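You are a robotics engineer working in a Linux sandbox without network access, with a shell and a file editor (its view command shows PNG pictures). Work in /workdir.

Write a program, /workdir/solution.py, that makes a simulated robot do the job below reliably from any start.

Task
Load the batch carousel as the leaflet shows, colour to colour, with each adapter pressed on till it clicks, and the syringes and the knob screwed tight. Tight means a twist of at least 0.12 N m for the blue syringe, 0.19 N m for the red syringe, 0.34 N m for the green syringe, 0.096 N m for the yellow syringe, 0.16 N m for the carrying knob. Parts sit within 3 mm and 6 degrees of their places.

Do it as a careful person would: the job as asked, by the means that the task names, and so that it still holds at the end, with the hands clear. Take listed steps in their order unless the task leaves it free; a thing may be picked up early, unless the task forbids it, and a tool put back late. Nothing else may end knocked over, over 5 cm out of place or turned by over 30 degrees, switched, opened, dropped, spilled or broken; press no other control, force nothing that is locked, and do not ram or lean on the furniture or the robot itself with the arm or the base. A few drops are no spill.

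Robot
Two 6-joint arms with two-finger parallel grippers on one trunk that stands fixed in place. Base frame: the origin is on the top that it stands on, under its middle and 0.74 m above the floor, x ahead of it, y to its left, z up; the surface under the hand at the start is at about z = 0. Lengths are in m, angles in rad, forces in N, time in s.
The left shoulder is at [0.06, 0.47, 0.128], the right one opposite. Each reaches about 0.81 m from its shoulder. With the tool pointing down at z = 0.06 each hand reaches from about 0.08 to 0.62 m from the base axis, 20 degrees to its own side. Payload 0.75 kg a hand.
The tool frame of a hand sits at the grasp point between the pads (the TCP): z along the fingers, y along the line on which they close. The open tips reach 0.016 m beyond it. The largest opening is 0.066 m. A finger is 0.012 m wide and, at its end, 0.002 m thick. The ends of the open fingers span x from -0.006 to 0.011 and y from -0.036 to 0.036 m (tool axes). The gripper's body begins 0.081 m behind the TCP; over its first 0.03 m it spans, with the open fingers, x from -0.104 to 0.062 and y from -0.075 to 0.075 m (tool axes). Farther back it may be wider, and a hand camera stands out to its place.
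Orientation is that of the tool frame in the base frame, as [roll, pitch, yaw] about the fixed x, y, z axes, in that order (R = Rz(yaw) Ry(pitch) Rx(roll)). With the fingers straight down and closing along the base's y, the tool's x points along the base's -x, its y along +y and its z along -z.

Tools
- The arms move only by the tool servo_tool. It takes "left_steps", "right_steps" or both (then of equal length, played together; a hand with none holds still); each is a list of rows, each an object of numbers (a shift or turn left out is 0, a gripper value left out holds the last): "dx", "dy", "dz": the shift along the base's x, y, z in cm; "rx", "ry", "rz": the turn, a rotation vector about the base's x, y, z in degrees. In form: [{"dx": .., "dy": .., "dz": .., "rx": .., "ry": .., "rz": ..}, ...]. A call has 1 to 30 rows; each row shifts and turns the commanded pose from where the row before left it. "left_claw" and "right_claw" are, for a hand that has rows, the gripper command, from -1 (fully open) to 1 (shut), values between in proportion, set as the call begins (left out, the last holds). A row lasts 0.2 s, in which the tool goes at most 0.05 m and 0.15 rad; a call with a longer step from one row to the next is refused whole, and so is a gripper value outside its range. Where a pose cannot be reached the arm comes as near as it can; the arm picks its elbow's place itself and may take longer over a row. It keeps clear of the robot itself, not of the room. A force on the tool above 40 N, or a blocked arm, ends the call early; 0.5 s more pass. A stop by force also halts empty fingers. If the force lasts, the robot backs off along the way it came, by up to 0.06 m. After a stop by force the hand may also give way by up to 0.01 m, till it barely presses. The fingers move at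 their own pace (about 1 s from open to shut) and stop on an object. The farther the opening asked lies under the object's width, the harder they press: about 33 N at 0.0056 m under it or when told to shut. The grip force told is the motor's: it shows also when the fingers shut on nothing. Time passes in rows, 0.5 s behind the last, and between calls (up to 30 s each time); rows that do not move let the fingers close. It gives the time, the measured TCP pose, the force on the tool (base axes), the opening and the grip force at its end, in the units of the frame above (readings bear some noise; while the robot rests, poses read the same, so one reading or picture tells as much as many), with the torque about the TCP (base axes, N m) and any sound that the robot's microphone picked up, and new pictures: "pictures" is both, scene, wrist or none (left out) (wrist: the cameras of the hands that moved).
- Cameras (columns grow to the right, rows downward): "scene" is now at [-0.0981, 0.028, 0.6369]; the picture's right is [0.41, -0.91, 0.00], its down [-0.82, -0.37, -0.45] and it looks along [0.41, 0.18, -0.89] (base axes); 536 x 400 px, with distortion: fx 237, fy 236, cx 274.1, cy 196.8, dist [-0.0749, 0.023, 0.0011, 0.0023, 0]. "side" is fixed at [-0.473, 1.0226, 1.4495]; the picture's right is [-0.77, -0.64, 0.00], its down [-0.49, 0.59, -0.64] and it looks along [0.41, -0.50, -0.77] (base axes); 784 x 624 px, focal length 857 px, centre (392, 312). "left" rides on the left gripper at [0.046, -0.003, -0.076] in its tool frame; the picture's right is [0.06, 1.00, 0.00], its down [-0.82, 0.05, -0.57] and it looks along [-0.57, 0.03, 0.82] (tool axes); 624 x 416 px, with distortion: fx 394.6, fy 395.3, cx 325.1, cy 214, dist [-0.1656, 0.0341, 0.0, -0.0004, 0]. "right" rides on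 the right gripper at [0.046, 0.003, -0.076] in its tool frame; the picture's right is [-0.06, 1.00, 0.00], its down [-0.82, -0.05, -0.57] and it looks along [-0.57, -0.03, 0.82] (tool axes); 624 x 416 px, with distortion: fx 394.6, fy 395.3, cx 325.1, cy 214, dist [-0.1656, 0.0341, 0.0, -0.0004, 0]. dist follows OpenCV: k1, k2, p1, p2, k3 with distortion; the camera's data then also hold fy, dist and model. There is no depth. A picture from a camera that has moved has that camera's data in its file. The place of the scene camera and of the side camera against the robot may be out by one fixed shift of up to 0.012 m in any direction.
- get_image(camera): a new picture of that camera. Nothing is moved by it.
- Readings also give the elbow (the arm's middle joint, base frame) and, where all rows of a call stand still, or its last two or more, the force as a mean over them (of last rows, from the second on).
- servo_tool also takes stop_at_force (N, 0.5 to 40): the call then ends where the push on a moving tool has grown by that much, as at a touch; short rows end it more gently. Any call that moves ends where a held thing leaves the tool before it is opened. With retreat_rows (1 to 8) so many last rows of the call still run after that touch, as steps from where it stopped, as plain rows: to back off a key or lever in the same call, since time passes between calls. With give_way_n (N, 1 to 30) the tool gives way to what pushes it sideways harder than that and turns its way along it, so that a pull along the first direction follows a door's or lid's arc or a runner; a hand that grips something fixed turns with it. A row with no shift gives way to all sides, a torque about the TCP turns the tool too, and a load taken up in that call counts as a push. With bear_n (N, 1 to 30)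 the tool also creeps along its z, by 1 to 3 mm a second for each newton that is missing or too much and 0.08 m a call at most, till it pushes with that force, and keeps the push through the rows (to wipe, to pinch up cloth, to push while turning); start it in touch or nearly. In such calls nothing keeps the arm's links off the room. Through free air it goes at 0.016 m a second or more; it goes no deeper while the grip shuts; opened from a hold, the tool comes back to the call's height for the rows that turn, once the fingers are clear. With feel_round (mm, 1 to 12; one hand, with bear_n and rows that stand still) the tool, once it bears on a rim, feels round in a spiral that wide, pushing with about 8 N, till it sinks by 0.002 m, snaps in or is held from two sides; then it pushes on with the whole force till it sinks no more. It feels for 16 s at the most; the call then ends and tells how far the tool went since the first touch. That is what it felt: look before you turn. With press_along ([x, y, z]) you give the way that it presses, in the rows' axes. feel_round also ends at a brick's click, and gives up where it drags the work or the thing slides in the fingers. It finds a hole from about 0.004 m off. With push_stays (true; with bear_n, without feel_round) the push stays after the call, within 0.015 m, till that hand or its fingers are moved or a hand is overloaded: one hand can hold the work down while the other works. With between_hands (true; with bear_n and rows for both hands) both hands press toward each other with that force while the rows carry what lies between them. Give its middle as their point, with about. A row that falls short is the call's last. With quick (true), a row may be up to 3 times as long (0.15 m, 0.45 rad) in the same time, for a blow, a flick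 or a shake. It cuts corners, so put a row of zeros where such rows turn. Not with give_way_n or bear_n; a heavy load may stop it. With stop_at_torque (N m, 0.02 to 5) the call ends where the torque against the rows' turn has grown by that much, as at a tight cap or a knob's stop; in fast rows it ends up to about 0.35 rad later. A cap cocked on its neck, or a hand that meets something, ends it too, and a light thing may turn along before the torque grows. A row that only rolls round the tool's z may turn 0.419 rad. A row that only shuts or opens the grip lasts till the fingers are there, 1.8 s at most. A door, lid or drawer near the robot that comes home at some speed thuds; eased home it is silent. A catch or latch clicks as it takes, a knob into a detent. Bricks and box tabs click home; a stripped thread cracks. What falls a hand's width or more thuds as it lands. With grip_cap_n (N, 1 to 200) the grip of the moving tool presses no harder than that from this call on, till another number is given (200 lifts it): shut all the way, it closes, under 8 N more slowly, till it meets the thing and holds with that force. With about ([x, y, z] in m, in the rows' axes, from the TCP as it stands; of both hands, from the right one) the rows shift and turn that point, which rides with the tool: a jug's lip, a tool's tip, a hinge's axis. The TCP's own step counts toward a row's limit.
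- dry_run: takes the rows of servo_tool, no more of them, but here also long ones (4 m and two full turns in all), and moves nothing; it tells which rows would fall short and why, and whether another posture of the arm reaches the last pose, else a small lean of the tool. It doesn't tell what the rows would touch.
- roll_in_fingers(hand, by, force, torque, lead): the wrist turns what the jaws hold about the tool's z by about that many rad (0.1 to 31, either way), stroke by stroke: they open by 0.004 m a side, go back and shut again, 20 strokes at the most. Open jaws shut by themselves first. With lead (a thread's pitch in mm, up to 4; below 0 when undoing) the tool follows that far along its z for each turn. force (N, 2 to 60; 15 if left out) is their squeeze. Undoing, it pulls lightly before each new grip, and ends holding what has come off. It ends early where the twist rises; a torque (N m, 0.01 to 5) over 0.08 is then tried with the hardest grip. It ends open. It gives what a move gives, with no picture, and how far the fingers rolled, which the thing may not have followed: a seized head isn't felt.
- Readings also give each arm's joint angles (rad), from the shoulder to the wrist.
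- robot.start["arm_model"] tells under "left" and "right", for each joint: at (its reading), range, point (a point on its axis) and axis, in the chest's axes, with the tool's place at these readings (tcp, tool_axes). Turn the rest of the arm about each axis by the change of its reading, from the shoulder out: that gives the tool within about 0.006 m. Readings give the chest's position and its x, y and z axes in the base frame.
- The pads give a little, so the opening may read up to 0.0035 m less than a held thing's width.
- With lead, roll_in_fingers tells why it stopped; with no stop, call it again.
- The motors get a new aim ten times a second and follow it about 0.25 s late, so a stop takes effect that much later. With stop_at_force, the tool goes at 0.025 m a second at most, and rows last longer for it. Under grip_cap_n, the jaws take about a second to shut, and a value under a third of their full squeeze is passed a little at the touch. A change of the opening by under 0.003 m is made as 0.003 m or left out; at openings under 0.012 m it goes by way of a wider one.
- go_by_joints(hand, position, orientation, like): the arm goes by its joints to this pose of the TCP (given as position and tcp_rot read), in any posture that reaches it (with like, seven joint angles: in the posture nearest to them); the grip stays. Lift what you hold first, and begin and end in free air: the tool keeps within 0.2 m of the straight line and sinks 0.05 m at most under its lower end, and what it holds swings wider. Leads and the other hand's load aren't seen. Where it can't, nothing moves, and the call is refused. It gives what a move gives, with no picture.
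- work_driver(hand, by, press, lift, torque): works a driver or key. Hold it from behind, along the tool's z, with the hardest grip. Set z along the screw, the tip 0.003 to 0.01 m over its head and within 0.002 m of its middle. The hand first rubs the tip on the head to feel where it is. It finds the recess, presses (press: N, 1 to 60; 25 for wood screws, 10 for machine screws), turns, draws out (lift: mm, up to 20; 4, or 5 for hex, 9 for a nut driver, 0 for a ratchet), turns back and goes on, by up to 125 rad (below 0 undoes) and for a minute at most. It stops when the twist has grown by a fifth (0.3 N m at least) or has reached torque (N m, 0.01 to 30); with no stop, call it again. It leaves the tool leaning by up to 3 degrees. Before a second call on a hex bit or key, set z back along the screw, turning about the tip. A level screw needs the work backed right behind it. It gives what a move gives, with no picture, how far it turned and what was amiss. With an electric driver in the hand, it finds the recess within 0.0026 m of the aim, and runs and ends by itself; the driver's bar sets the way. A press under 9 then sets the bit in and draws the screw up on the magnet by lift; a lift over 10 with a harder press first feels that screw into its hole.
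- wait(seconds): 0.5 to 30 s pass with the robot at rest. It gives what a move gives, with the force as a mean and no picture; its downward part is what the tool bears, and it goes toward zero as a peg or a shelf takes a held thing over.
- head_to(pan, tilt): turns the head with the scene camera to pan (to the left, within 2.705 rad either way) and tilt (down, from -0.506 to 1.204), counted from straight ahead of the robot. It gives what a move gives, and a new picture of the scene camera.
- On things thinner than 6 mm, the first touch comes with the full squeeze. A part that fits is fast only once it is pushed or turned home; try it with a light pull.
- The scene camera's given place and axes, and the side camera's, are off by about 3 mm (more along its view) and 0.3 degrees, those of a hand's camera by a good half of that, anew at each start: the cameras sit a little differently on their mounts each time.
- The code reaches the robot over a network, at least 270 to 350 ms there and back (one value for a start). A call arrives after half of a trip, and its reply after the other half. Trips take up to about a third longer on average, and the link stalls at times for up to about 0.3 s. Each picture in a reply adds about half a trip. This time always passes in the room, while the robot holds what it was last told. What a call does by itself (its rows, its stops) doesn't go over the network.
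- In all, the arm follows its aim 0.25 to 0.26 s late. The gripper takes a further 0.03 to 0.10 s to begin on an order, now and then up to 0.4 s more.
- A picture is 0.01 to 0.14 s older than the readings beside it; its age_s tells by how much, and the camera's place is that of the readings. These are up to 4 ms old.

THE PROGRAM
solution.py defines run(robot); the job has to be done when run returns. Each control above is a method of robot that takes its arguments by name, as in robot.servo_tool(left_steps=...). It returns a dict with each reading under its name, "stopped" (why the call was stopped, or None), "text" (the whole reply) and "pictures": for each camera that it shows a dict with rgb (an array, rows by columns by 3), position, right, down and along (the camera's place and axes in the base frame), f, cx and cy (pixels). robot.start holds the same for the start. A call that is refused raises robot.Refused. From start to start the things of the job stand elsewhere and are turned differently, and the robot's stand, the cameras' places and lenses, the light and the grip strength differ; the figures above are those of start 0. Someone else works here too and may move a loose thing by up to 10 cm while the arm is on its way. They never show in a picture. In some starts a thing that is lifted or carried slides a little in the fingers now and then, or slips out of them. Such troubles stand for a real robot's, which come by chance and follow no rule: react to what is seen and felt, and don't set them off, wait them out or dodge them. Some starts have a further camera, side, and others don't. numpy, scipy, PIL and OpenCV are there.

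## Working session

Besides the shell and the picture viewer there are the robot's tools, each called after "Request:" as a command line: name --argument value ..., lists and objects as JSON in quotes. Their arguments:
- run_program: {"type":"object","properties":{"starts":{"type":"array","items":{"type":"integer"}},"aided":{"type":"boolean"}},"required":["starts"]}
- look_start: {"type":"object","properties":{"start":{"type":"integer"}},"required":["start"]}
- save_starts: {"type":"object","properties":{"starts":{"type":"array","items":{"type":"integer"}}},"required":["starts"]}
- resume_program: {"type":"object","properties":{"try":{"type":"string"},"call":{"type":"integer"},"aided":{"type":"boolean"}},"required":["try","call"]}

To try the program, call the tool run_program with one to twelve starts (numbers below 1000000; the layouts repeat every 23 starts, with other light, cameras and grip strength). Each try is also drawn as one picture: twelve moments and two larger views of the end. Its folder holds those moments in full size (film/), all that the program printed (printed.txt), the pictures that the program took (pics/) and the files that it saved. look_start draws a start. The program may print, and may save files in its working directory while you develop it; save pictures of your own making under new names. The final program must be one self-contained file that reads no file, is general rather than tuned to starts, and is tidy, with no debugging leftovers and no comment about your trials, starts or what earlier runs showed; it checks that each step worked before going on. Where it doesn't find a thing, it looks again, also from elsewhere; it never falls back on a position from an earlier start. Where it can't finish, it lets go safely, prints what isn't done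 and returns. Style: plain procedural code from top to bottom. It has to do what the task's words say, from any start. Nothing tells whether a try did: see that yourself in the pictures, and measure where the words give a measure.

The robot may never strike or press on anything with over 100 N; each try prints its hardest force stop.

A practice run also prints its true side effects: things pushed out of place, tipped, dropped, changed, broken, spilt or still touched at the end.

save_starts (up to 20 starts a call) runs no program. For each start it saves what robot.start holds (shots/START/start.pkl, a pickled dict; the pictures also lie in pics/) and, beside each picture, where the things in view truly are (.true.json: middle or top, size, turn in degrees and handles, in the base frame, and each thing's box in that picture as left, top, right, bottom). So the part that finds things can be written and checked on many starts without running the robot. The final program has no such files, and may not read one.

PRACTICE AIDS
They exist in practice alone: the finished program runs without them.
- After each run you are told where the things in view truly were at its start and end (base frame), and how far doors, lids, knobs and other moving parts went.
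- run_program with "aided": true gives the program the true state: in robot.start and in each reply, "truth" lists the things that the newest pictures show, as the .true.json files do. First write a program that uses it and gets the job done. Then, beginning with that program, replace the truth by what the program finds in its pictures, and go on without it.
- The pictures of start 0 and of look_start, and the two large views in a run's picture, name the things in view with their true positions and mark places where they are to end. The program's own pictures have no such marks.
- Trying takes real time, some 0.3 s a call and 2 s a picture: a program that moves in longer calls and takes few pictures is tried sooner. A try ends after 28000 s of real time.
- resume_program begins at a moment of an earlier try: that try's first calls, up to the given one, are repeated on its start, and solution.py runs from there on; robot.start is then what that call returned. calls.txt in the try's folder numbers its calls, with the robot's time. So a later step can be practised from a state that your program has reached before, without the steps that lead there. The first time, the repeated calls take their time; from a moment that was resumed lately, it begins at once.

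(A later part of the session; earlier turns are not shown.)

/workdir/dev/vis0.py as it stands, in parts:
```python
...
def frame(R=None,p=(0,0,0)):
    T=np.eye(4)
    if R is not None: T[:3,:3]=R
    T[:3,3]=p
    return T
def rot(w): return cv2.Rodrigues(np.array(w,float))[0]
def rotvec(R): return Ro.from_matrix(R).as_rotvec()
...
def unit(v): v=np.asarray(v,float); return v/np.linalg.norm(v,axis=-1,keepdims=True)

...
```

```bash
cd /workdir; cat > dev/kin1.py <<'E'
from bundle import *
SIGN={'left':np.array([-1,1,1,-1,1,-1]),'right':np.ones(6)}
SH={'left':np.array([.06,.47,.128]),'right':np.array([.06,-.47,.128])}
UP,FORE,HAND,CRANK=np.hypot(.3,.06),.3,.1997,np.arctan2(.06,.3)
def rz(a): c,s=np.cos(a),np.sin(a); return np.array([[c,-s,0],[s,c,0],[0,0,1]])
def ry(a): c,s=np.cos(a),np.sin(a); return np.array([[c,0,s],[0,1,0],[-s,0,c]])
def chain(h,q):
    R1=rz(q[0]); e=SH[h]+UP*(R1@ry(q[1]+CRANK))[:,2]; R3=R1@ry(q[1]+q[2]); w=e+FORE*R3[:,2]
    R4=R3@rz(q[3]); R=R4@ry(q[4])@rz(q[5])
    return frame(R,w+HAND*R[:,2]),np.array([SH[h],SH[h],e,w,w,w]),np.array([[0,0,1],R1[:,1],R1[:,1],R3[:,2],R4[:,1],R[:,2]])
def fk(h,q): return chain(h,q)[0]
def jac(h,q):
    T,P,W=chain(h,q); return np.vstack([np.cross(W,T[:3,3]-P).T,W.T])
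def ik(h,T,near=None):
    w=T[:3,3]-HAND*T[:3,2]-SH[h]; d=np.linalg.norm(w)
    if d>UP+FORE-1e-4: return None
    q1=np.arctan2(w[1],w[0]); lean=np.arccos(w[2]/d)
    a=np.arccos((UP**2+d*d-FORE**2)/(2*UP*d)); b=np.arccos((FORE**2+d*d-UP**2)/(2*FORE*d))
    q2=lean-a-CRANK; M=(rz(q1)@ry(lean+b)).T@T[:3,:3]
    q=np.array([q1,q2,lean+b-q2,np.arctan2(M[1,2],M[0,2]),np.arccos(np.clip(M[2,2],-1,1)),np.arctan2(M[2,1],-M[2,0])])
    return q
def tcp(r,h): return frame(Ro.from_euler('xyz',r[h+'_tcp_rot']).as_matrix(),r[h+'_position'])
def qs(r,h): return np.array(r[h+'_joint angles'])[[0,1,3,4,5,6]]*SIGN[h]
def log6(T): return np.r_[T[:3,3],rotvec(T[:3,:3])]
def show(x): return np.r_[x[:3]*1000,np.degrees(x[3:])]
E
cat > dev/a6.py <<'E'
import sys; sys.path.insert(0,'dev')
from kin1 import *
import matplotlib
E
cat > dev/a6.py <<'E'
import sys; sys.path.insert(0,'dev')
from kin1 import *
np.set_printoptions(precision=3)
for run in (2,25):
  L=pickle.load(open(f'runs/005_start{run}/log.pkl','rb'))
  C=tcp(L[0][3],'left'); E=[];TA=[];DQ=[]
  for n,tag,k,r in L[1:]:
    for s in k.get('left_steps',[]):
        C=frame(rot(np.radians([s.get(a,0) for a in('rx','ry','rz')]))@C[:3,:3],C[:3,3]+np.array([s.get(a,0) for a in('dx','dy','dz')])/100)
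    q=ik('left',tcp(r,'left')); u=ik('left',C); DQ.append(q-qs(r,'left'))
    E.append(u-q); TA.append(jac('left',q).T@np.r_[r['left_contact_force'],r['left_ft_torque']])
  E=np.array(E);TA=np.array(TA); print('ik-read',np.mean(DQ,0),np.std(DQ,0))
  for j in range(6):
    m=slice(0,77)
    p=np.polyfit(E[m,j],TA[m,j],1); print(j,'kp',p.round(3),'res',np.std(TA[m,j]-np.polyval(p,E[m,j])).round(3),'e range mrad',(np.percentile(E[m,j],[0,5,50,95,100])*1000).round(1),'tau',np.percentile(TA[m,j],[0,5,50,95,100]).round(2), 'views',(E[77:96,j]*1000).round(0).astype(int))
E
python3 dev/a6.py
```

```text
ik-read [ 0.    -0.002  0.002  0.001 -0.001 -0.001] [0.001 0.001 0.001 0.001 0.001 0.001]
0 kp [-17.244   0.121] res 0.182 e range mrad [-2.3 -0.1  4.  10.3 13.2] tau [-0.38 -0.27  0.09  0.3   0.41] views [-5 -6 -5 -4 -4  4  9  9  6  1  3 -3 11  6  5  9 -6 -1  5]
1 kp [8.42  0.168] res 0.681 e range mrad [-15.6 -13.    1.8  11.2  14. ] tau [-1.57 -1.    0.1   1.14  1.42] views [-10 -13  11  -9  10  -9   7 -13  -1 -21  -4 -11   7  -1  11   0   5  -6   5]
2 kp [-363.071   -3.14 ] res 0.957 e range mrad [-19.3 -17.8  -7.5   2.5   5.6] tau [-3.94 -3.82 -0.5   3.61  3.66] views [  7 -15  -1 -16  -2 -13   3 -10  11   0  19  12   9  -1 -22  -6 -15   4 -14]
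3 kp [-7.028 -0.034] res 0.108 e range mrad [-10.4  -6.   -3.6   2.1   4.7] tau [-0.27 -0.21 -0.    0.16  0.22] views [ 14  15   7   2   0  -3 -12 -16 -12 -13  -4  -5 -22  -5  -5 -11  14   9   0]
4 kp [230.719  -0.463] res 1.209 e range mrad [-9.7 -3.5  0.6  7.7  9.3] tau [-2.5  -2.35 -0.03  1.88  1.97] views [-16  -2  -5   2  -3   2 -16  -1 -23 -14 -33 -26 -11 -20   8  -4   5  -7   9]
5 kp [-2.212 -0.001] res 0.022 e range mrad [-5.8 -1.4  2.5 13.9 16. ] tau [-0.06 -0.05 -0.01  0.02  0.03] views [ -8  -3 -12  -8  -7   3  12   9   4  -2  -3  -5  27   5  10  11  -6  -7   5]
ik-read [-0.    -0.002  0.002  0.    -0.001 -0.001] [0.001 0.001 0.001 0.001 0.001 0.001]
0 kp [-42.28    0.194] res 0.187 e range mrad [-1.7  0.1  3.5  9.3 10.2] tau [-0.48 -0.33 -0.03  0.4   0.58] views [ -7 -11  -3  -2   6   6  13  12  13  12  12   4  14   9   6  13  -9  -7   6]
1 kp [20.024  0.289] res 0.58 e range mrad [-15.5 -10.7   6.1  11.6  12.9] tau [-1.23 -0.89  0.33  1.13  1.39] views [ -8 -15  17  -5  20   3  11  -5  -1 -22  -7  -8  12  -2  17   6  10   2  11]
2 kp [-370.854   -3.697] res 1.158 e range mrad [-23.3 -20.3 -10.6  -0.9   1.3] tau [-3.91 -3.78  0.39  3.69  4.  ] views [  0  -4  -7 -16 -11 -21  -1 -19  13   1  20   1   2  -9 -32 -13 -19  -7 -23]
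3 kp [7.578 0.061] res 0.127 e range mrad [-11.5  -7.8  -5.7  -1.9   2.3] tau [-0.32 -0.22  0.03  0.22  0.4 ] views [ 17  22  11   8  -7  -8 -19 -21 -20 -23 -11  -8 -28  -5  -4 -22  18  12  -8]
4 kp [104.055  -0.416] res 1.515 e range mrad [-2.4 -1.4  3.1 11.8 13.4] tau [-2.38 -2.32  0.55  2.04  2.17] views [-11 -15   0   2   0   6  -9   0 -28 -21 -38 -25  -6 -15  18   1  10  -3  12]
5 kp [-3.092  0.025] res 0.022 e range mrad [-3.1 -0.5  6.8 12.1 13.8] tau [-0.06 -0.04  0.    0.04  0.06] views [-14 -12 -12  -5   8  10  21  17  16  12  11   4  32   5   9  33  -5  -9   6]
```

```bash
cd /workdir; cat > dev/a6.py <<'E'
import sys; sys.path.insert(0,'dev')
from kin1 import *
np.set_printoptions(precision=1)
for run in (2,):
  L=pickle.load(open(f'runs/005_start{run}/log.pkl','rb'))
  C=tcp(L[0][3],'left'); q0=ik('left',C)
  for i,(n,tag,k,r) in enumerate(L[1:]):
    for s in k.get('left_steps',[]):
        C=frame(rot(np.radians([s.get(a,0) for a in('rx','ry','rz')]))@C[:3,:3],C[:3,3]+np.array([s.get(a,0) for a in('dx','dy','dz')])/100)
    T=tcp(r,'left'); q=ik('left',T); u=ik('left',C); 
    _,P,W=chain('left',q)
    F=np.array(r['left_contact_force']);M=np.array(r['left_ft_torque'])
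    if i%2==0 and i<60 or i>=60: print(i+1,tag,show(np.r_[C[:3,3]-T[:3,3],rotvec(C[:3,:3]@T[:3,:3].T)]),'dq',((q-q0)*1000).round().astype(int),'e',((u-q)*1000).round().astype(int),'tau',np.cross(W[:3],T[:3,3]-P[:3])@F,(W[3:]@M*100).round().astype(int))
    q0=q
E
python3 dev/a6.py
```

```text
1 a [ 3.6  0.4 -1.5  0.   0.2 -0.2] dq [-683  152  376    2 -540 -162] e [ 9 10 -7 -2 -1 14] tau [ 0.2 -1.2 -1.1] [-14  26  -6]
3 zero [ 3.7  0.4 -1.1  0.   0.2 -0.2] dq [ 0  0  1  0 -1  0] e [10 10 -8 -2  1 14] tau [ 0.  -1.  -0.6] [-11  24  -5]
5 wait [ 3.8  0.6 -0.6 -0.1  0.2 -0.2] dq [-2  1  0  2 -1 -2] e [11  8 -8 -4  1 16] tau [ 0.3 -1.  -0.5] [-11  18  -3]
7 ax0 [ 4.6 -0.3  0.5 -0.2  0.1  0.1] dq [ 5  2  1 -1 -1  7] e [ 11  10 -14  -4   3   9] tau [ 0.1 -0.3  1.6] [-10  27  -1]
9 ax0 [ 5.  -1.2  1.4 -0.3 -0.1  0.1] dq [3 0 0 0 0 3] e [  9  10 -17  -2   2   7] tau [0.2 1.1 3.7] [-6 -9 -5]
11 ax0 [ 4.6 -0.9  1.5 -0.2  0.   0.1] dq [ 0  4 -3 -1  0  0] e [  9   9 -17  -3   4   9] tau [-0.1  0.9  3.8] [ -5 -14   1]
13 ax0 [ 4.4 -0.6  1.1 -0.2  0.   0.1] dq [ 2  4 -6 -2  1  2] e [  9   9 -15  -3   3   8] tau [-0.3  1.1  3.9] [ -7 -23  -5]
15 ax0 [ 2.2 -0.6  0.9 -0.2  0.   0.1] dq [0 0 0 0 0 0] e [ 5  4 -8 -3  1  3] tau [ 0.1 -0.1  0.6] [-6  0 -4]
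17 ax0 [ 0.3 -0.6  1.  -0.2  0.   0.1] dq [0 0 1 0 0 0] e [ 1 -1 -3 -3  0  0] tau [ 0.1 -0.7 -1.7] [-5  5 -1]
19 ax0 [ 0.5 -0.5  2.9 -0.5 -0.2  0.2] dq [-3  0  5  1  0 -1] e [ 2 -5 -4 -4  1 -1] tau [ 0.1 -0.4 -3.1] [-2 26  0]
21 ax0 [-0.2 -1.2  4.2 -0.6 -0.4  0.1] dq [ 0 -1  5  0  0  0] e [-1 -9 -4 -4  0 -2] tau [ 0.4 -0.4 -3.6] [-7 23  2]
23 ax1 [ 0.7  0.9  4.9 -0.7 -0.4  0.1] dq [0 0 1 0 0 0] e [  5 -13  -1  -3   1   4] tau [ 0.1 -0.3 -4. ] [-4 20 -4]
25 ax1 [ 0.8  0.7  4.4 -0.7 -0.4  0.1] dq [ 3 -1  1  0  1  3] e [  5 -12  -1  -3  -1   4] tau [ 0.2 -0.4 -4.1] [-4 18 -1]
27 ax1 [ 1.   2.   3.9 -0.6 -0.4  0.1] dq [0 0 1 0 0 0] e [  8 -13   3  -4  -2   7] tau [ 0.1 -0.3 -3.7] [ 0 12 -4]
29 ax1 [ 0.5  1.7  3.2 -0.6 -0.3  0.1] dq [ 2 -4  4  0  0  2] e [  7 -12   3  -4  -2   6] tau [-0.1  0.1 -3.5] [-2  3 -1]
31 ax1 [ 0.7 -0.6  3.2 -0.6 -0.3  0.1] dq [0 0 1 0 0 0] e [ 2 -6 -4 -4 -1  1] tau [-0.3  0.  -2.5] [-6 11  1]
33 ax1 [ 1.2 -2.2  3.2 -0.6 -0.3  0.1] dq [-2  0  0  0  0 -2] e [ 0 -1 -9 -4  0 -1] tau [0.1 0.9 0.6] [-3  1  3]
35 ax1 [ 2.5 -3.   2.9 -0.6 -0.3  0.2] dq [-3 -1  0  0  1 -2] e [  1   4 -14  -4   0  -1] tau [-0.   0.3  0.9] [-3 16 -1]
37 ax1 [ 2.6 -3.4  2.1 -0.4 -0.1  0.1] dq [-1 -1  0  1 -1 -2] e [  1   8 -17  -4   3   0] tau [0.  1.  3.5] [-4 10  0]
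39 ax2 [ 1.9 -2.8  3.  -0.4 -0.   0.1] dq [ 0  1 -4  0  3  0] e [  1   5 -16  -4   6   0] tau [0.4 1.  3.2] [  0 -29   2]
41 ax2 [ 2.9 -2.2  3.9 -0.5 -0.2  0.2] dq [ 0  0 -1 -1  3  1] e [  3   3 -18  -4   6   0] tau [0.2 1.3 2.9] [ -3 -30  -2]
43 ax2 [ 2.5 -1.5  3.7 -0.4 -0.1  0.2] dq [-1 -1 -6  1  5 -2] e [  4   2 -16  -4   7   2] tau [-0.1  1.4  3.2] [ -2 -25   0]
45 ax2 [ 2.4 -1.6  4.1 -0.6 -0.1  0.2] dq [ 0  0 -4  0  4  0] e [  5   1 -15  -6   5   3] tau [-0.4  1.7  3.2] [ -2 -33  -5]
47 ax2 [ 2.2 -1.5  1.7 -0.4 -0.1  0.2] dq [ 2 -2  2 -2 -3  3] e [  3   3 -10  -3   0   0] tau [0.3 0.2 0.8] [-4 23  3]
49 ax2 [ 1.5 -0.5 -0.4 -0.2  0.1  0.2] dq [-1  0 -1  1 -3 -2] e [ 4  4 -4 -5 -2  2] tau [-0.3 -0.9 -1.4] [-2 32  1]
51 ax2 [ 0.9 -0.1 -1.5 -0.1  0.3  0.2] dq [ 1  1  2  0 -2  1] e [ 4  5  0 -4 -2  2] tau [ 0.1 -1.3 -2.3] [ 0 32  1]
53 ax2 [ 1.3 -0.5 -1.5 -0.   0.4  0.2] dq [ 0 -1  7  1 -7  0] e [ 4  8 -4 -5  0  2] tau [ 0.2 -1.6 -2. ] [-3 29  2]
55 rot0 [ 2.8 -3.   0.6  0.2 -0.   0.1] dq [-3  7 -4  9 11 -5] e [ -1  14 -19   2   8  -4] tau [0.2 1.  3.8] [-11 -29   2]
57 rot0 [ 3.3 -2.   0.9  0.2  0.   0.1] dq [-10   6  -7  14   8 -12] e [  2  13 -19   2   9   1] tau [0.  0.9 3.9] [-11 -31  -5]
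59 rot0 [ 1.8  0.7  1.5 -0.8 -0.1  0. ] dq [  5   0   0 -14  -9   8] e [10 -6  2 -8 -8 11] tau [-0.2 -0.4 -2.4] [ 9 29  0]
61 rot0 [ 1.1  1.3  5.2 -1.1 -0.3  0.1] dq [  3  -7  14 -10 -21   7] e [ 10 -16   1 -10  -3  11] tau [-0.2 -0.5 -4.1] [11 31  1]
62 rot1 [ 1.  -0.1  5.1 -0.5 -0.1  0.1] dq [ 13  -2   2 -18   2  16] e [  5  -6 -10  -5   9   4] tau [-0.2  1.2 -0.4] [ 12 -31  -2]
63 rot1 [ 3.2 -1.7  4.8 -0.6 -0.2 -0. ] dq [  6   1  -2 -14  16   7] e [  5   1 -18  -4   7   6] tau [0.  1.5 2.5] [  9 -28   2]
64 rot1 [ 3.  -1.4  1.4 -0.1  0.1  0.1] dq [  8   0 -11 -15  14  13] e [  4   9 -16  -2   7   3] tau [-0.1  0.9  3.6] [ 14 -26   2]
65 rot1 [ 3.5 -1.   2.  -0.2  0.2  0.1] dq [ 3  8 -8 -8 12  5] e [  8   9 -18  -5   9   6] tau [-0.3  1.   3.8] [ 13 -32   0]
66 rot1 [ 2.8 -1.7  1.9 -0.4 -0.5  0.1] dq [ 0 -1  1  6 -1 -1] e [ 2  2 -9  1 -3 -1] tau [-0.2  0.4  1.4] [-11  30  -4]
67 rot1 [ 0.3 -0.2  2.  -0.2 -0.5  0.2] dq [ -3   0   0   9 -14  -4] e [-2 -6  0  4 -3 -6] tau [ 0.  -0.7 -3. ] [-12  32  -3]
68 rot1 [ 0.2  0.2  4.6 -0.5 -0.5 -0. ] dq [-10  -2  11  16 -17 -16] e [  1 -12  -1   0   0   1] tau [ 0.3 -0.3 -3.7] [-7 31  1]
69 rot1 [ 0.8  0.6  4.6 -0.6 -0.9  0. ] dq [-7 -5  6  9 -8 -9] e [  1 -15   3   4  -6   0] tau [ 0.1 -0.4 -4. ] [-4 25 -1]
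70 rot2 [ 0.5  0.2  4.7 -0.6 -0.6  0.1] dq [  0  -3   4   3  -5 -17] e [  1 -12  -1   1  -1  -1] tau [ 0.2 -0.2 -3.8] [-11  30   1]
71 rot2 [ 0.3  0.2  4.8 -0.6 -0.5 -0. ] dq [ -1   0   1   2  -2 -20] e [  2 -12  -2  -2   1   2] tau [ 0.1 -0.4 -4.3] [-12  31  -4]
72 rot2 [ 0.8 -0.5  4.6 -0.5 -0.4  0. ] dq [  1  -4   5  -1  -2 -16] e [ 1 -8 -7 -1  3  1] tau [ 0.2 -0.3 -4.1] [-8 30  1]
73 rot2 [ 1.7 -1.3  4.4 -0.7 -0.6  0.1] dq [  0  -1   1   0   5 -17] e [ 2 -6 -7 -2 -2  0] tau [-0.1  1.3  0.5] [  4 -31   2]
74 rot2 [ 1.4 -1.3  4.3 -0.8 -0.4 -0.2] dq [-1  0  0  3 -1 10] e [ 3 -6 -7 -4 -1  7] tau [ 0.2  0.1 -2.2] [-12  32  -6]
75 rot2 [ 1.7 -1.   4.3 -0.6 -0.5 -0.3] dq [ 1 -1  1 -4 -1 18] e [ 2 -5 -8 -1  1  7] tau [ 0.3  1.  -0.9] [ 8  8 -2]
76 rot2 [ 0.7 -0.6  4.3 -0.5 -0.3 -0.4] dq [ 0  1 -2  2 -2 16] e [ 2 -7 -6 -3  3  9] tau [ 0.1  0.7 -0.5] [ -3 -18  -3]
77 rot2 [ 1.5 -0.4  4.2 -0.5 -0.4 -0.3] dq [-1 -1  1 -2  0 19] e [ 3 -6 -7 -1  3  8] tau [-0.3 -0.6 -2.5] [ 9 30  1]
78 view [ 1.4 -0.2  1.4 -0.2 -1.3 -0.1] dq [  31   -6  159  -26 -144 1619] e [ -5 -10   7  14 -16  -8] tau [-0.  -0.9 -2.9] [ 2 33 -2]
79 view [ 2.8 -1.2  8.8 -0.5 -1.8 -0.3] dq [  66  -98 -161   22  250   51] e [ -6 -13 -15  15  -2  -3] tau [-0.2  2.3  1.7] [-11 -32   0]
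80 view [ 0.5 -1.3 -3.2  0.4 -0.1  0.2] dq [-119   34  205   31 -261 -903] e [ -5  11  -1   7  -5 -12] tau [ 0.2 -1.7 -2. ] [ 9 33  6]
81 view [ 1.6 -2.5  7.4 -0.8 -1.   0.3] dq [  51 -117 -104  -24  261   53] e [ -4  -9 -16   2   2  -8] tau [0.1 2.  1.5] [  9 -31   4]
82 view [-0.4 -1.7 -2.9  0.2  0.2  0.1] dq [ -96  112  116   16 -275 -891] e [-4 10 -2  0 -3 -7] tau [ 0.2 -1.5 -1.7] [-5 33  4]
83 view [ 1.7 -1.6  6.6 -1.  -0.6  0. ] dq [ -28 -123 -108  -17  276  -21] e [  4  -9 -13  -3   2   3] tau [0.2 2.1 1.5] [  1 -31   1]
84 view [ 1.9 -1.  -3.3 -0.6  0.3  0.1] dq [ -12  155   72   22 -265 -803] e [  9   7   3 -12 -16  12] tau [-0.4 -1.3 -1.1] [ 9 25  2]
85 view [ 1.1 -1.6  7.3 -1.7 -0.1  0.1] dq [ -60  -72 -158  -20  260  -53] e [  9 -13 -10 -16  -1   9] tau [0.1 2.2 1.6] [  8 -34   2]
86 view [ 0.5 -1.  -2.6 -1.   0.   0.3] dq [  66  118  101   12 -254 -722] e [  6  -1  11 -12 -23   4] tau [-0.1 -1.7 -1.5] [ 8 29  5]
87 view [-1.1 -2.5  7.8 -2.1 -0.5  0.3] dq [ -57   -1 -239  -14  278  -56] e [  1 -21   0 -13 -14  -2] tau [0.1 2.7 2. ] [  6 -30   3]
88 view [ 0.8 -0.4 -3.7 -0.9 -0.5  0.4] dq [  78   31  195   15 -266 -709] e [  3  -4  19  -4 -33  -3] tau [-0.1 -1.9 -1.9] [ 8 27  2]
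89 view [-0.7 -2.7  0.8 -1.3 -0.7  0.1] dq [  -7   38 -303  -17  289   -9] e [ -3 -11  12  -5 -26  -5] tau [0.2 1.3 4.1] [ 12 -29   4]
90 view [ 1.   0.  -3.4 -1.   0.2  0.1] dq [ 382  -84  494 -496 -357 1395] e [ 11   7   9 -22 -11  27] tau [ 0.1 -1.6 -1.8] [14 27  5]
91 view [ 2.6 -3.  -0.8 -1.2 -0.  -0.1] dq [-652  235 -298  845  287 -975] e [  6  -1  -1  -5 -20   5] tau [1.2 0.1 2.8] [-12 -11  -4]
92 view [ 4.1 -2.5  1.1 -0.6  0.2 -0.2] dq [ 397  164 -252 -457  249 2071] e [  5  11 -22  -5   8  10] tau [-0.2  0.7  3.9] [  8 -29  -2]
93 view [ 2.2 -1.2  1.9 -0.5  0.1  0.2] dq [-260 -728  912  430 -992 -464] e [  9   0  -6 -11  -4  11] tau [-0.6 -0.3 -3.3] [-11  27  -9]
94 view [ 2.4 -3.5  2.7  0.  -0.9 -0.3] dq [ -83  533 -626   21  726 1575] e [ -6   5 -15  14   5  -6] tau [1.  0.7 3.6] [-13 -29  -3]
95 view [ 0.4  1.4  0.1  0.4 -0.5  0.3] dq [ 655 -192  252 -827 -257  985] e [-1 -6  4  9 -7 -7] tau [ 0.2 -1.1 -1.9] [14  1  5]
96 g [ 2.4 -0.3  2.5 -0.   0.   0. ] dq [ -392   -71  -315   486   324 -2181] e [  5   5 -14   0   9   5] tau [0.1 1.2 3.8] [ -9 -32   1]
97 claw [ 2.3 -0.1  2.9 -0.2 -0.1  0. ] dq [-1  4 -3  1  4 -1] e [  5   1 -11  -1   5   5] tau [ 0.4 -0.2  0.8] [-2 30  1]
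98 claw [ 2.1  0.1  2.7 -0.2 -0.   0. ] dq [ 0  0  0  1 -1  0] e [  6   2 -11  -2   7   6] tau [0.1 0.6 2.1] [ 2 -1  0]
99 claw [ 1.9  0.3  2.4 -0.2 -0.   0. ] dq [ 0  1 -2  0  1  0] e [ 6  1 -9 -2  6  6] tau [-0.3 -0.3 -0.4] [-1 26  2]
100 claw [ 1.9  0.4  2.4 -0.1  0.   0. ] dq [ 0  0  0  0 -1  0] e [  6   1 -10  -2   7   6] tau [-0.  -0.3 -0.2] [-2 28 -1]
101 claw [ 1.8  0.5  2.5 -0.1  0.   0. ] dq [0 0 0 0 0 0] e [ 6  1 -9 -2  7  6] tau [ 0.1 -0.4 -0.3] [-3 27  4]
102 claw [ 1.7  0.6  2.5 -0.1  0.   0. ] dq [ 0  0 -1  0  0  0] e [ 6  0 -9 -2  7  6] tau [ 0.3 -0.4 -0.2] [ 3 30  0]
```

```bash
cd /workdir; cat > dev/a6.py <<'E'
import sys; sys.path.insert(0,'dev')
from kin1 import *
np.set_printoptions(precision=3)
for run in (2,25):
  L=pickle.load(open(f'runs/005_start{run}/log.pkl','rb'))
  C=tcp(L[0][3],'left'); C[:3,:3]=np.diag([-1,1,-1]); E=[];A=[];B=[];X=[]
  for i,(n,tag,k,r) in enumerate(L[1:]):
    for s in k.get('left_steps',[]):
        C=frame(rot(np.radians([s.get(a,0) for a in('rx','ry','rz')]))@C[:3,:3],C[:3,3]+np.array([s.get(a,0) for a in('dx','dy','dz')])/100)
    T=tcp(r,'left'); q=ik('left',T); u=ik('left',C); 
    _,P,W=chain('left',q)
    F=np.array(r['left_contact_force']);M=np.array(r['left_ft_torque'])
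    E.append(u-q); A.append(np.cross(W,P[3]-P)@F); B.append(W@M); X.append(np.cross(W,T[:3,3]-P)@F)
  E,A,B,X=map(np.array,(E,A,B,X))
  for j in range(6):
    for name,cols in (('wrist',[A[:,j],B[:,j]]),('tcp',[X[:,j],B[:,j]])):
        Z=np.column_stack(cols+[np.ones(len(E))]); p=np.linalg.lstsq(Z,E[:,j]*1000,rcond=None)[0]
        print(j,name,p,'res',np.std(E[:,j]*1000-Z@p).round(2),'sd',np.std(E[:,j]*1000).round(2),end=' | ')
    print((E[77:96,j]*1000).round().astype(int))
E
python3 dev/a6.py
```

```text
0 wrist [-4.62  32.992  3.397] res 3.21 sd 3.57 | 0 tcp [-3.569 30.664  3.388] res 3.22 sd 3.57 | [ 1  0 -1  1 -5  2  4  4  0 -4  0 -6  5  2  5  7 -2  4  4]
1 wrist [-5.365 -5.257 -4.206] res 2.53 sd 8.06 | 1 tcp [ -6.834 -30.175  -3.487] res 6.92 sd 8.06 | [-10 -13   6 -14   4 -15   4 -16   0 -20   1  -6   5   3   4  -4   2  -3  -1]
2 wrist [-5.594 -6.108  0.032] res 3.18 sd 6.99 | 2 tcp [-2.089  2.593 -0.808] res 3.33 sd 6.99 | [  7 -15   5 -11   6  -7   7  -7   9  -2  12   5   9  -4 -14   1 -13   4  -7]
3 wrist [  0.    -18.675  -2.032] res 2.57 sd 2.91 | 3 tcp [  0.848 -18.347  -2.039] res 2.57 sd 2.91 | [  3   4   0  -5   2  -1  -3  -7  -1  -4   2   1 -11   3  -4   0   6  -1   1]
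4 wrist [  0.    -11.292  -9.54 ] res 3.6 sd 4.55 | 4 tcp [ 0.56  -9.225 -9.573] res 3.54 sd 4.55 | [-16  -2 -14  -6 -14  -8 -22  -7 -20 -11 -23 -16 -16 -14  -4 -15   0  -3  -2]
5 wrist [  0.    -67.482   3.727] res 4.78 sd 5.14 | 5 tcp [ -0.    -67.482   3.727] res 4.78 sd 5.14 | [ 3  6 -4 -2 -7  3  4  4 -4 -7 -7 -7 18  1 12  2  1  4  5]
0 wrist [-4.448 20.997  3.443] res 2.4 sd 2.73 | 0 tcp [-4.477 17.714  3.464] res 2.33 sd 2.73 | [ 1 -2  2  3  4  4  6  4  5  4  7  1  6  4  5  9 -3  1  4]
1 wrist [-5.445 -5.286 -3.649] res 3.67 sd 8.71 | 1 tcp [ -4.888 -22.602  -2.787] res 8.07 sd 8.71 | [ -9 -16   9 -13  11  -6   6  -9   2 -19   1   0   9   3   7   0   5   6   2]
2 wrist [-4.712 -0.623 -0.305] res 4.56 sd 7.57 | 2 tcp [-1.946  4.43  -1.134] res 4.42 sd 7.57 | [  2  -4   1  -9  -1 -12   4 -15  10  -3  10  -9   1 -13 -20  -4 -16  -7 -12]
3 wrist [ 0.    -9.373 -3.146] res 3.05 sd 3.16 | 3 tcp [-2.964 -9.947 -3.143] res 3.02 sd 3.16 | [  2   8   3  -1  -4  -5  -5  -8  -5 -10  -2  -1 -13   5  -3  -7   8  -2  -5]
4 wrist [  0.    -12.289 -10.242] res 4.51 sd 5.4 | 4 tcp [  0.19  -11.625 -10.28 ] res 4.5 sd 5.4 | [-12 -16 -13  -9 -15  -8 -17  -7 -24 -16 -24 -10 -11  -6   3 -13   2   2  -3]
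5 wrist [  0.    -45.681   4.986] res 3.81 sd 4.01 | 5 tcp [  0.    -45.681   4.986] res 3.81 sd 4.01 | [ 0 -2 -4  2  5  7  8  8  2  3  3 -1 17 -3  8 16  2  5  4]
```

```bash
cd /workdir; cat > dev/x1.py <<'E'
import sys,pickle,time; sys.path.insert(0,'/workdir/dev')
from kin1 import *
LOG=[]; now={}; cmd={}; G={}
PLAY=np.array([5,9,9,4,5,5])/1000
OFF={'left':np.zeros(6),'right':np.zeros(6)}
def call(name,tag='',**k):
    r=getattr(G['robot'],name)(**k); LOG.append((name,tag,k,r)); now.update(r); return r
def begin(robot):
    G['robot']=robot; now.update(robot.start); LOG.append(('start','',{},robot.start))
    for h in SH: cmd[h]=tcp(now,h)
def save(): pickle.dump(LOG,open('log.pkl','wb'))
def joints(h): return ik(h,tcp(now,h))
def ori(yaw,pitch=0,roll=0):
    return (Ro.from_euler('z',yaw,degrees=True)*Ro.from_euler('y',-pitch,degrees=True)*Ro.from_euler('x',roll,degrees=True)).as_matrix()@np.diag([-1.,1,-1])
def play(h,poses,tag='',pictures='none',claw=None,**k):
    rows=[]
    for T in poses:
        d=np.r_[(T[:3,3]-cmd[h][:3,3])*100,np.degrees(rotvec(T[:3,:3]@cmd[h][:3,:3].T))]
        rows.append({a:round(float(x),4) for a,x in zip(('dx','dy','dz','rx','ry','rz'),d)}); cmd[h]=T
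    if claw is not None: k[h+'_claw']=claw
    while rows:
        r=call('servo_tool',tag,**{h+'_steps':rows[:30]},pictures=pictures if len(rows)<=30 else 'none',**k); rows=rows[30:]
        if r['stopped']: print('stopped',tag,r['stopped']); cmd[h]=tcp(r,h); break
    return r
def path(h,q0,q1,v=.035,w=.12):
    Ts=[fk(h,q0+(q1-q0)*s) for s in np.linspace(0,1,21)]
    n=int(20*max(max(np.linalg.norm(b[:3,3]-a[:3,3])/v,np.linalg.norm(rotvec(b[:3,:3]@a[:3,:3].T))/w) for a,b in zip(Ts,Ts[1:])))+1
    return [fk(h,q0+(q1-q0)*s) for s in np.linspace(0,1,n+1)[1:]]
def goq(h,q,**k):
    q0=ik(h,cmd[h]); s=np.sign(q-q0)*PLAY
    return play(h,path(h,q0,q+s)+[fk(h,q+s)]+[fk(h,q)]*2,**k)
def go(h,T,**k):
    q=ik(h,T)
    if q is None: print('no ik',k); return
    return goq(h,q-OFF[h],**k)
def err(h,q): return show(np.r_[fk(h,q)[:3,3]-tcp(now,h)[:3,3],rotvec(fk(h,q)[:3,:3]@tcp(now,h)[:3,:3].T)])
def look_pose(p,R,dist): 
    return frame(R,np.array(p)-R@(np.array([.046,0,-.076])+dist*unit([-.33,0,.94])))
E
cat > solution.py <<'E'
import sys; sys.path.insert(0,'/workdir/dev')
from x1 import *
def run(robot):
    begin(robot); h='left'
    tr={t['name']:t for t in robot.start['truth']}
    c=np.array(tr['batch carousel']['centre'])
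    base=np.degrees(np.arctan2(c[1]-.47,c[0]-.06))
    go(h,frame(ori(base),[c[0],c[1],.25]))
    for yaw,pitch,d in ((0,0,.28),(0,-25,.22),(90,-25,.25),(90,20,.25),(-90,20,.25),(-90,-25,.25),(0,20,.25)):
        go(h,look_pose(c,ori(base+yaw,pitch),d),tag='cal',pictures='wrist')
    for n,t in tr.items():
        p=np.array(t['centre']); a=np.degrees(np.arctan2(p[1]-.47,p[0]-.06))
        if 'carousel' in n or 'syringe' in n or np.hypot(p[1]-.47,p[0]-.06)>.56 or p[0]>.42 or np.hypot(p[1]-.47,p[0]-.06)<.2 or np.hypot(p[0],p[1])<.18: continue
        go(h,look_pose(p,ori(a),.22),tag='wide '+n,pictures='wrist')
    rng=np.random.default_rng(0); bias=np.zeros(6)
    for k in range(9):
        T=frame(ori(base+rng.uniform(-60,60)),c+[0,0,.15]+rng.uniform(-.04,.04,3)); q=ik(h,T)
        goq(h,q+bias,tag='m'); out=[err(h,q)]; es=[q-joints(h)]
        for it in range(3):
            e=q-joints(h)
            if k%3==0:
                s=np.sign(e)*(np.abs(e)>.001)
                play(h,[fk(h,q+bias+s*PLAY)]*3+[fk(h,q+bias)],tag='pulse')
                bias+=(q-joints(h))*np.abs(s)*.7
            else:
                if it: bias+=e
                play(h,[fk(h,q+bias+(-1)**i*A*PLAY) for i,A in enumerate(np.linspace(2,.6,8*(3-k%3))) for _ in range(k%3)]+[fk(h,q+bias)],tag='dither')
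            out.append(err(h,q)); es.append(q-joints(h))
        print(k,['pulse','dither1','dither2'][k%3],' '.join(f'{np.linalg.norm(o[:3]):.1f}/{np.linalg.norm(o[3:]):.2f}' for o in out),' '.join(str((e*1000).round().astype(int)) for e in es),'bias',(bias*1000).round().astype(int))
    go(h,frame(ori(0),[.3,.45,.25]))
    h='right'
    base=np.degrees(np.arctan2(c[1]+.47,c[0]-.06))
    go(h,frame(ori(base),[.3,-.05,.25]))
    for yaw,pitch,roll,d in ((0,10,0,.35),(0,30,0,.28),(40,20,0,.33),(-40,20,0,.33),(90,-10,-30,.33),(-90,-10,30,.33)):
        go(h,look_pose(c,ori(base+yaw,pitch,roll),d),tag='cal',pictures='wrist')
    go(h,frame(ori(base),[.3,-.05,.25]))
    for n,t in tr.items():
        p=np.array(t['centre']); a=np.degrees(np.arctan2(p[1]+.47,p[0]-.06))
        if 'carousel' in n or np.hypot(p[1]+.47,p[0]-.06)>.58 or p[0]>.5 or np.hypot(p[0],p[1])<.18: continue
        go(h,look_pose(p,ori(a),.22),tag='wide '+n,pictures='wrist')
    save()
E
```

```text
(no output)
```

Request:
run_program --starts '[5,10,17,28]' --aided true

```text
start 5: the program crashed; ended at 50 s after 17 calls; force stops 0; side effects: none; picture: runs/006_start5/film.png
truly, at the start (base frame, m): batch carousel middle [0.34, 0.19, 0.024], turned -90.0 degrees; blue vial cup middle [0.145, 0.209, 0.012], turned -176.0 degrees; blue vial middle [0.504, 0.335, 0.029], turned -79.0 degrees; red vial cup middle [0.346, 0.335, 0.012], turned 13.0 degrees; red vial middle [0.482, 0.17, 0.029], turned 180.0 degrees; green vial cup middle [0.422, 0.482, 0.012], turned -172.0 degrees; green vial middle [0.43, 0.352, 0.029], turned 33.0 degrees; yellow vial cup middle [0.303, 0.447, 0.012], turned 95.0 degrees; yellow vial middle [0.265, 0.375, 0.029], turned -48.0 degrees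; blue vial adapter middle [0.543, -0.058, 0.015], turned -56.0 degrees; blue syringe middle [0.543, -0.207, 0.009], turned -52.0 degrees; red vial adapter middle [0.135, 0.053, 0.015], turned -177.0 degrees; red syringe middle [0.337, -0.081, 0.009], turned -87.0 degrees; green vial adapter middle [0.292, -0.023, 0.015], turned -100.0 degrees; green syringe middle [0.257, 0.052, 0.009], turned -81.0 degrees; yellow vial adapter middle [0.408, -0.079, 0.015], turned 50.0 degrees
truly, at the end (base frame, m): batch carousel middle [0.34, 0.19, 0.024], turned -90.0 degrees; blue vial cup middle [0.145, 0.209, 0.012], turned -176.0 degrees; blue vial middle [0.504, 0.335, 0.029], turned -79.0 degrees; red vial cup middle [0.346, 0.335, 0.012], turned 13.0 degrees; red vial middle [0.482, 0.17, 0.029], turned 180.0 degrees; green vial cup middle [0.422, 0.482, 0.012], turned -172.0 degrees; green vial middle [0.43, 0.352, 0.029], turned 33.0 degrees; yellow vial cup middle [0.303, 0.447, 0.012], turned 95.0 degrees; yellow vial middle [0.265, 0.375, 0.029], turned -48.0 degrees; blue vial adapter middle [0.543, -0.058, 0.015], turned -56.0 degrees; blue syringe middle [0.543, -0.207, 0.009], turned -52.0 degrees; red vial adapter middle [0.135, 0.053, 0.015], turned -177.0 degrees; red syringe middle [0.337, -0.081, 0.009], turned -87.0 degrees; green vial adapter middle [0.292, -0.023, 0.015], turned -100.0 degrees; green syringe middle [0.257, 0.052, 0.009], turned -81.0 degrees; yellow vial adapter middle [0.408, -0.079, 0.015], turned 50.0 degrees
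Traceback (most recent call last):
  File "solution.py", line 23, in run
    play(h,[fk(h,q+bias+s*PLAY)]*3+[fk(h,q+bias)],tag='pulse')
    ~~~~^^^^^^^^^^^^^^^^^^^^^^^^^^^^^^^^^^^^^^^^^^^^^^^^^^^^^^
  File "/workdir/dev/x1.py", line 22, in play
    r=call('servo_tool',tag,**{h+'_steps':rows[:30]},pictures=pictures if len(rows)<=30 else 'none',**k); rows=rows[30:]
  File "/workdir/dev/x1.py", line 7, in call
    r=getattr(G['robot'],name)(**k); LOG.append((name,tag,k,r)); now.update(r); return r
Refused: row 1 steps farther than a row can; nothing moved

start 10: the program ran to its end; ended at 205 s after 63 calls; force stops 0; side effects: none; picture: runs/006_start10/film.png
truly, at the start (base frame, m): batch carousel middle [0.357, 0.205, 0.024], turned -92.0 degrees; blue vial cup middle [0.5, 0.232, 0.012], turned -177.0 degrees; blue vial middle [0.243, 0.389, 0.029], turned 107.0 degrees; red vial cup middle [0.362, 0.383, 0.012], turned 17.0 degrees; red vial middle [0.493, 0.482, 0.029], turned 173.0 degrees; green vial cup middle [0.188, 0.453, 0.012], turned -110.0 degrees; green vial middle [0.156, 0.309, 0.029], turned 38.0 degrees; yellow vial cup middle [0.18, 0.19, 0.012], turned -16.0 degrees; yellow vial middle [0.481, 0.396, 0.029], turned 2.0 degrees; blue vial adapter middle [0.199, 0.061, 0.015], turned -36.0 degrees; blue syringe middle [0.338, -0.115, 0.009], turned 40.0 degrees; red vial adapter middle [0.146, 0.126, 0.015], turned 68.0 degrees; red syringe middle [0.457, -0.1, 0.016], turned -134.0 degrees; green vial adapter middle [0.259, -0.017, 0.015], turned 131.0 degrees; green syringe middle [0.59, -0.099, 0.009], turned 43.0 degrees; yellow vial adapter middle [0.256, -0.111, 0.015], turned -74.0 degrees
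truly, at the end (base frame, m): batch carousel middle [0.357, 0.205, 0.024], turned -92.0 degrees; blue vial cup middle [0.5, 0.232, 0.012], turned -177.0 degrees; blue vial middle [0.243, 0.389, 0.029], turned 107.0 degrees; red vial cup middle [0.362, 0.383, 0.012], turned 17.0 degrees; red vial middle [0.493, 0.482, 0.029], turned 173.0 degrees; green vial cup middle [0.188, 0.453, 0.012], turned -110.0 degrees; green vial middle [0.156, 0.309, 0.029], turned 38.0 degrees; yellow vial cup middle [0.18, 0.19, 0.012], turned -16.0 degrees; yellow vial middle [0.481, 0.396, 0.029], turned 2.0 degrees; blue vial adapter middle [0.199, 0.061, 0.015], turned -36.0 degrees; blue syringe middle [0.338, -0.115, 0.009], turned 40.0 degrees; red vial adapter middle [0.146, 0.126, 0.015], turned 68.0 degrees; red syringe middle [0.457, -0.1, 0.016], turned -134.0 degrees; green vial adapter middle [0.259, -0.017, 0.015], turned 131.0 degrees; green syringe middle [0.59, -0.099, 0.009], turned 43.0 degrees; yellow vial adapter middle [0.256, -0.111, 0.015], turned -74.0 degrees
0 pulse 4.6/0.50 4.0/0.68 2.6/0.32 1.2/0.21 [ -1 -10  -2   2   4   1] [ 1 -9  0 -2 -1 -2] [ 0 -4 -2  4  7  3] [ 1  3 -2 -3 -2  1] bias [ 0 -8 -2 -1  2  1]
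1 dither1 0.9/0.13 1.1/0.30 0.8/0.20 2.4/0.44 [ 0  0  3  1 -4  1] [ 4  1 -2 -4  1  1] [-1  2 -1  3 -2 -1] [ 2 -3 -3 -2 -1  1] bias [ 3 -5 -5 -2  1  2]
2 dither2 2.7/0.38 1.8/0.35 3.4/0.45 2.6/0.34 [-9  0  1  6 -1 -7] [-6 -1  4  6 -1 -6] [ 5 -6 -1 -1  0  2] [-7  3  1  4 -2 -4] bias [  2 -12  -3   3   0  -2]
3 pulse 2.3/0.61 3.0/0.61 1.7/0.47 1.2/0.28 [ 2  9 -5 -8  1 10] [ 0  9 -4 -8  0  7] [ 1  3  0 -8 -1  1] [0 2 1 0 1 1] bias [ 2 -1 -5 -7  1  4]
4 dither1 2.4/0.45 1.8/0.32 0.8/0.20 3.0/0.20 [-1  3 -9  2  2  5] [ 0 -5  1  1  1 -4] [ 1 -4  3  0 -2  3] [ 1 -3 -6  0  7  3] bias [ 3 -9 -2 -6  0  2]
5 dither2 0.7/1.42 2.3/1.23 1.4/0.25 1.2/0.14 [-12  -6   7  21 -14 -12] [-10   2   3  21 -10  -8] [-1 -3 -1  0  0 -2] [-2 -1  0 -2  0 -3] bias [ -8 -10   1  15 -11  -9]
6 pulse 1.8/1.08 1.8/1.10 0.7/0.37 0.7/0.45 [  5   3  -3 -15  12   5] [  5   3  -3 -15  11   2] [ 1  3 -2  1  4 -3] [-2  3 -2  0  3  6] bias [-5 -4 -4  5  2 -5]
7 dither1 2.4/0.66 1.5/0.30 1.2/0.47 1.3/0.38 [ 8  5 -4 -5  9  4] [ 4  3 -5 -4  2  1] [0 0 1 0 4 6] [ 1  1 -3 -1 -2 -4] bias [-1 -1 -8  1  7  2]
8 dither2 1.3/1.21 1.4/1.00 2.7/0.22 1.0/0.45 [ -6  -6   6  15 -12 -16] [ -7  -4   7  11 -15 -17] [ 4 -1 -7 -3  6  6] [ 0 -4  3  2 -6 -2] bias [-5 -6 -8  9 -1 -8]
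no ik {'tag': 'cal', 'pictures': 'wrist'}
no ik {'tag': 'cal', 'pictures': 'wrist'}
no ik {'tag': 'cal', 'pictures': 'wrist'}

start 17: the program ran to its end; ended at 204 s after 62 calls; force stops 0; side effects: none; picture: runs/006_start17/film.png
truly, at the start (base frame, m): batch carousel middle [0.362, 0.224, 0.024], turned -1.0 degrees; blue vial cup middle [0.302, 0.377, 0.012], turned 177.0 degrees; blue vial middle [0.208, 0.292, 0.029], turned -136.0 degrees; red vial cup middle [0.311, 0.444, 0.012], turned -176.0 degrees; red vial middle [0.399, 0.378, 0.029], turned -111.0 degrees; green vial cup middle [0.107, 0.296, 0.012], turned 111.0 degrees; green vial middle [0.367, 0.479, 0.029], turned 105.0 degrees; yellow vial cup middle [0.193, 0.216, 0.012], turned -76.0 degrees; yellow vial middle [0.237, 0.366, 0.029], turned -150.0 degrees; blue vial adapter middle [0.579, -0.101, 0.015], turned 72.0 degrees; blue syringe middle [0.358, 0.036, 0.012], turned 123.0 degrees; red vial adapter middle [0.327, -0.076, 0.015], turned -158.0 degrees; red syringe middle [0.148, -0.041, 0.009], turned -47.0 degrees; green vial adapter middle [0.302, -0.002, 0.015], turned 68.0 degrees; green syringe middle [0.348, -0.033, 0.009], turned -81.0 degrees; yellow vial adapter middle [0.176, 0.098, 0.015], turned 169.0 degrees
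truly, at the end (base frame, m): batch carousel middle [0.362, 0.224, 0.024], turned -1.0 degrees; blue vial cup middle [0.302, 0.377, 0.012], turned 177.0 degrees; blue vial middle [0.208, 0.292, 0.029], turned -136.0 degrees; red vial cup middle [0.311, 0.444, 0.012], turned -176.0 degrees; red vial middle [0.399, 0.378, 0.029], turned -111.0 degrees; green vial cup middle [0.107, 0.296, 0.012], turned 111.0 degrees; green vial middle [0.367, 0.479, 0.029], turned 105.0 degrees; yellow vial cup middle [0.193, 0.216, 0.012], turned -76.0 degrees; yellow vial middle [0.237, 0.366, 0.029], turned -150.0 degrees; blue vial adapter middle [0.579, -0.101, 0.015], turned 72.0 degrees; blue syringe middle [0.358, 0.036, 0.012], turned 123.0 degrees; red vial adapter middle [0.327, -0.076, 0.015], turned -158.0 degrees; red syringe middle [0.148, -0.041, 0.009], turned -47.0 degrees; green vial adapter middle [0.302, -0.002, 0.015], turned 68.0 degrees; green syringe middle [0.348, -0.033, 0.009], turned -81.0 degrees; yellow vial adapter middle [0.176, 0.098, 0.015], turned 169.0 degrees
0 pulse 6.2/0.75 4.3/0.32 3.2/0.59 1.4/0.31 [  0  -3 -15  -4   9   9] [  0  -3 -11  -5  11   2] [ 0 -2 -6  4  0 -6] [-1 -2  3 -3  1  4] bias [  0  -5 -10  -3   8  -1]
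1 dither1 3.0/0.35 2.3/0.50 1.0/0.07 1.6/0.40 [ 2 -1 -8 -2  3  2] [ 7 -2 -3 -6  1  3] [-2 -2  2  0 -1 -3] [ 1  0 -3  3 -1  6] bias [  5  -9 -10 -10   8  -1]
2 dither2 2.0/0.94 3.2/0.76 3.4/0.36 2.0/0.14 [-9  6 -3 15  1 -8] [ 2  6 -6 11  2  6] [-7  1  2 -2  1 -3] [-2  0  6  0 -8 -3] bias [  0  -2 -13   0  11   3]
3 pulse 1.7/0.59 1.0/0.80 0.9/0.13 0.7/0.10 [  7  -5   8  -5 -11   3] [  7  -2   5 -11 -10   5] [ 2 -1 -1 -1  1  4] [ 0 -1  3  0 -2  1] bias [ 6 -4 -9 -9  5 10]
4 dither1 2.1/0.28 1.2/0.56 1.2/0.54 3.8/0.55 [ 0 -9  9 -3 -4  2] [ -1  -2   3  -1   0 -10] [ 1 -1  3 -3  1 10] [ -5   5 -11   2  -2 -11] bias [  7  -7  -2 -13   6  10]
5 dither2 3.9/1.88 2.4/1.58 2.7/0.25 5.2/0.20 [-20   1  -3  28 -15 -23] [-17   3   3  27  -9 -23] [-1 -4 -4 -2  4 -1] [ 12   2 -10   1   6   9] bias [-12  -8  -2  12   1 -14]
6 pulse 1.3/1.04 1.4/0.93 1.8/0.32 1.3/0.30 [  9   7  -4 -16   5  15] [  9   8  -6 -13   7  12] [ 5  4 -3 -6 -2  6] [-1  6 -4 -2  3  0] bias [ -2   4 -11  -2   7  -2]
7 dither1 4.1/0.23 2.1/0.25 1.9/0.27 2.5/0.31 [11  2 -5 -2  2  8] [ 4 -4  1 -1  1  1] [-3  2 -5 -1 -1  1] [ 4 -2  7 -1 -1  0] bias [ -1   2 -15  -3   7   0]
8 dither2 2.6/1.04 1.5/1.05 0.9/0.39 0.6/0.45 [ -7  -7  10  18  -1 -15] [ -7  -6   8  18  -4 -14] [  1  -3   6   1 -10   1] [ 3  4 -7 -4 10  3] bias [ -7  -6  -1  16  -7 -13]
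no ik {'tag': 'cal', 'pictures': 'wrist'}
no ik {'tag': 'cal', 'pictures': 'wrist'}
no ik {'tag': 'cal', 'pictures': 'wrist'}
no ik {'tag': 'cal', 'pictures': 'wrist'}
no ik {'tag': 'cal', 'pictures': 'wrist'}

start 28: the program crashed; ended at 48 s after 17 calls; force stops 0; side effects: none; picture: runs/006_start28/film.png
truly, at the start (base frame, m): batch carousel middle [0.34, 0.19, 0.024], turned -90.0 degrees; blue vial cup middle [0.145, 0.209, 0.012], turned -176.0 degrees; blue vial middle [0.504, 0.335, 0.029], turned -79.0 degrees; red vial cup middle [0.346, 0.335, 0.012], turned 13.0 degrees; red vial middle [0.482, 0.17, 0.029], turned 180.0 degrees; green vial cup middle [0.422, 0.482, 0.012], turned -172.0 degrees; green vial middle [0.43, 0.352, 0.029], turned 33.0 degrees; yellow vial cup middle [0.303, 0.447, 0.012], turned 95.0 degrees; yellow vial middle [0.265, 0.375, 0.029], turned -48.0 degrees; blue vial adapter middle [0.543, -0.058, 0.015], turned -56.0 degrees; blue syringe middle [0.543, -0.207, 0.009], turned -52.0 degrees; red vial adapter middle [0.135, 0.053, 0.015], turned -177.0 degrees; red syringe middle [0.337, -0.081, 0.009], turned -87.0 degrees; green vial adapter middle [0.292, -0.023, 0.015], turned -100.0 degrees; green syringe middle [0.257, 0.052, 0.009], turned -81.0 degrees; yellow vial adapter middle [0.408, -0.079, 0.015], turned 50.0 degrees
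truly, at the end (base frame, m): batch carousel middle [0.34, 0.19, 0.024], turned -90.0 degrees; blue vial cup middle [0.145, 0.209, 0.012], turned -176.0 degrees; blue vial middle [0.504, 0.335, 0.029], turned -79.0 degrees; red vial cup middle [0.346, 0.335, 0.012], turned 13.0 degrees; red vial middle [0.482, 0.17, 0.029], turned 180.0 degrees; green vial cup middle [0.422, 0.482, 0.012], turned -172.0 degrees; green vial middle [0.43, 0.352, 0.029], turned 33.0 degrees; yellow vial cup middle [0.303, 0.447, 0.012], turned 95.0 degrees; yellow vial middle [0.265, 0.375, 0.029], turned -48.0 degrees; blue vial adapter middle [0.543, -0.058, 0.015], turned -56.0 degrees; blue syringe middle [0.543, -0.207, 0.009], turned -52.0 degrees; red vial adapter middle [0.135, 0.053, 0.015], turned -177.0 degrees; red syringe middle [0.337, -0.081, 0.009], turned -87.0 degrees; green vial adapter middle [0.292, -0.023, 0.015], turned -100.0 degrees; green syringe middle [0.257, 0.052, 0.009], turned -81.0 degrees; yellow vial adapter middle [0.408, -0.079, 0.015], turned 50.0 degrees
Traceback (most recent call last):
  File "solution.py", line 23, in run
    play(h,[fk(h,q+bias+s*PLAY)]*3+[fk(h,q+bias)],tag='pulse')
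    ~~~~^^^^^^^^^^^^^^^^^^^^^^^^^^^^^^^^^^^^^^^^^^^^^^^^^^^^^^
  File "/workdir/dev/x1.py", line 22, in play
    r=call('servo_tool',tag,**{h+'_steps':rows[:30]},pictures=pictures if len(rows)<=30 else 'none',**k); rows=rows[30:]
  File "/workdir/dev/x1.py", line 7, in call
    r=getattr(G['robot'],name)(**k); LOG.append((name,tag,k,r)); now.update(r); return r
Refused: row 1 steps farther than a row can; nothing moved
```

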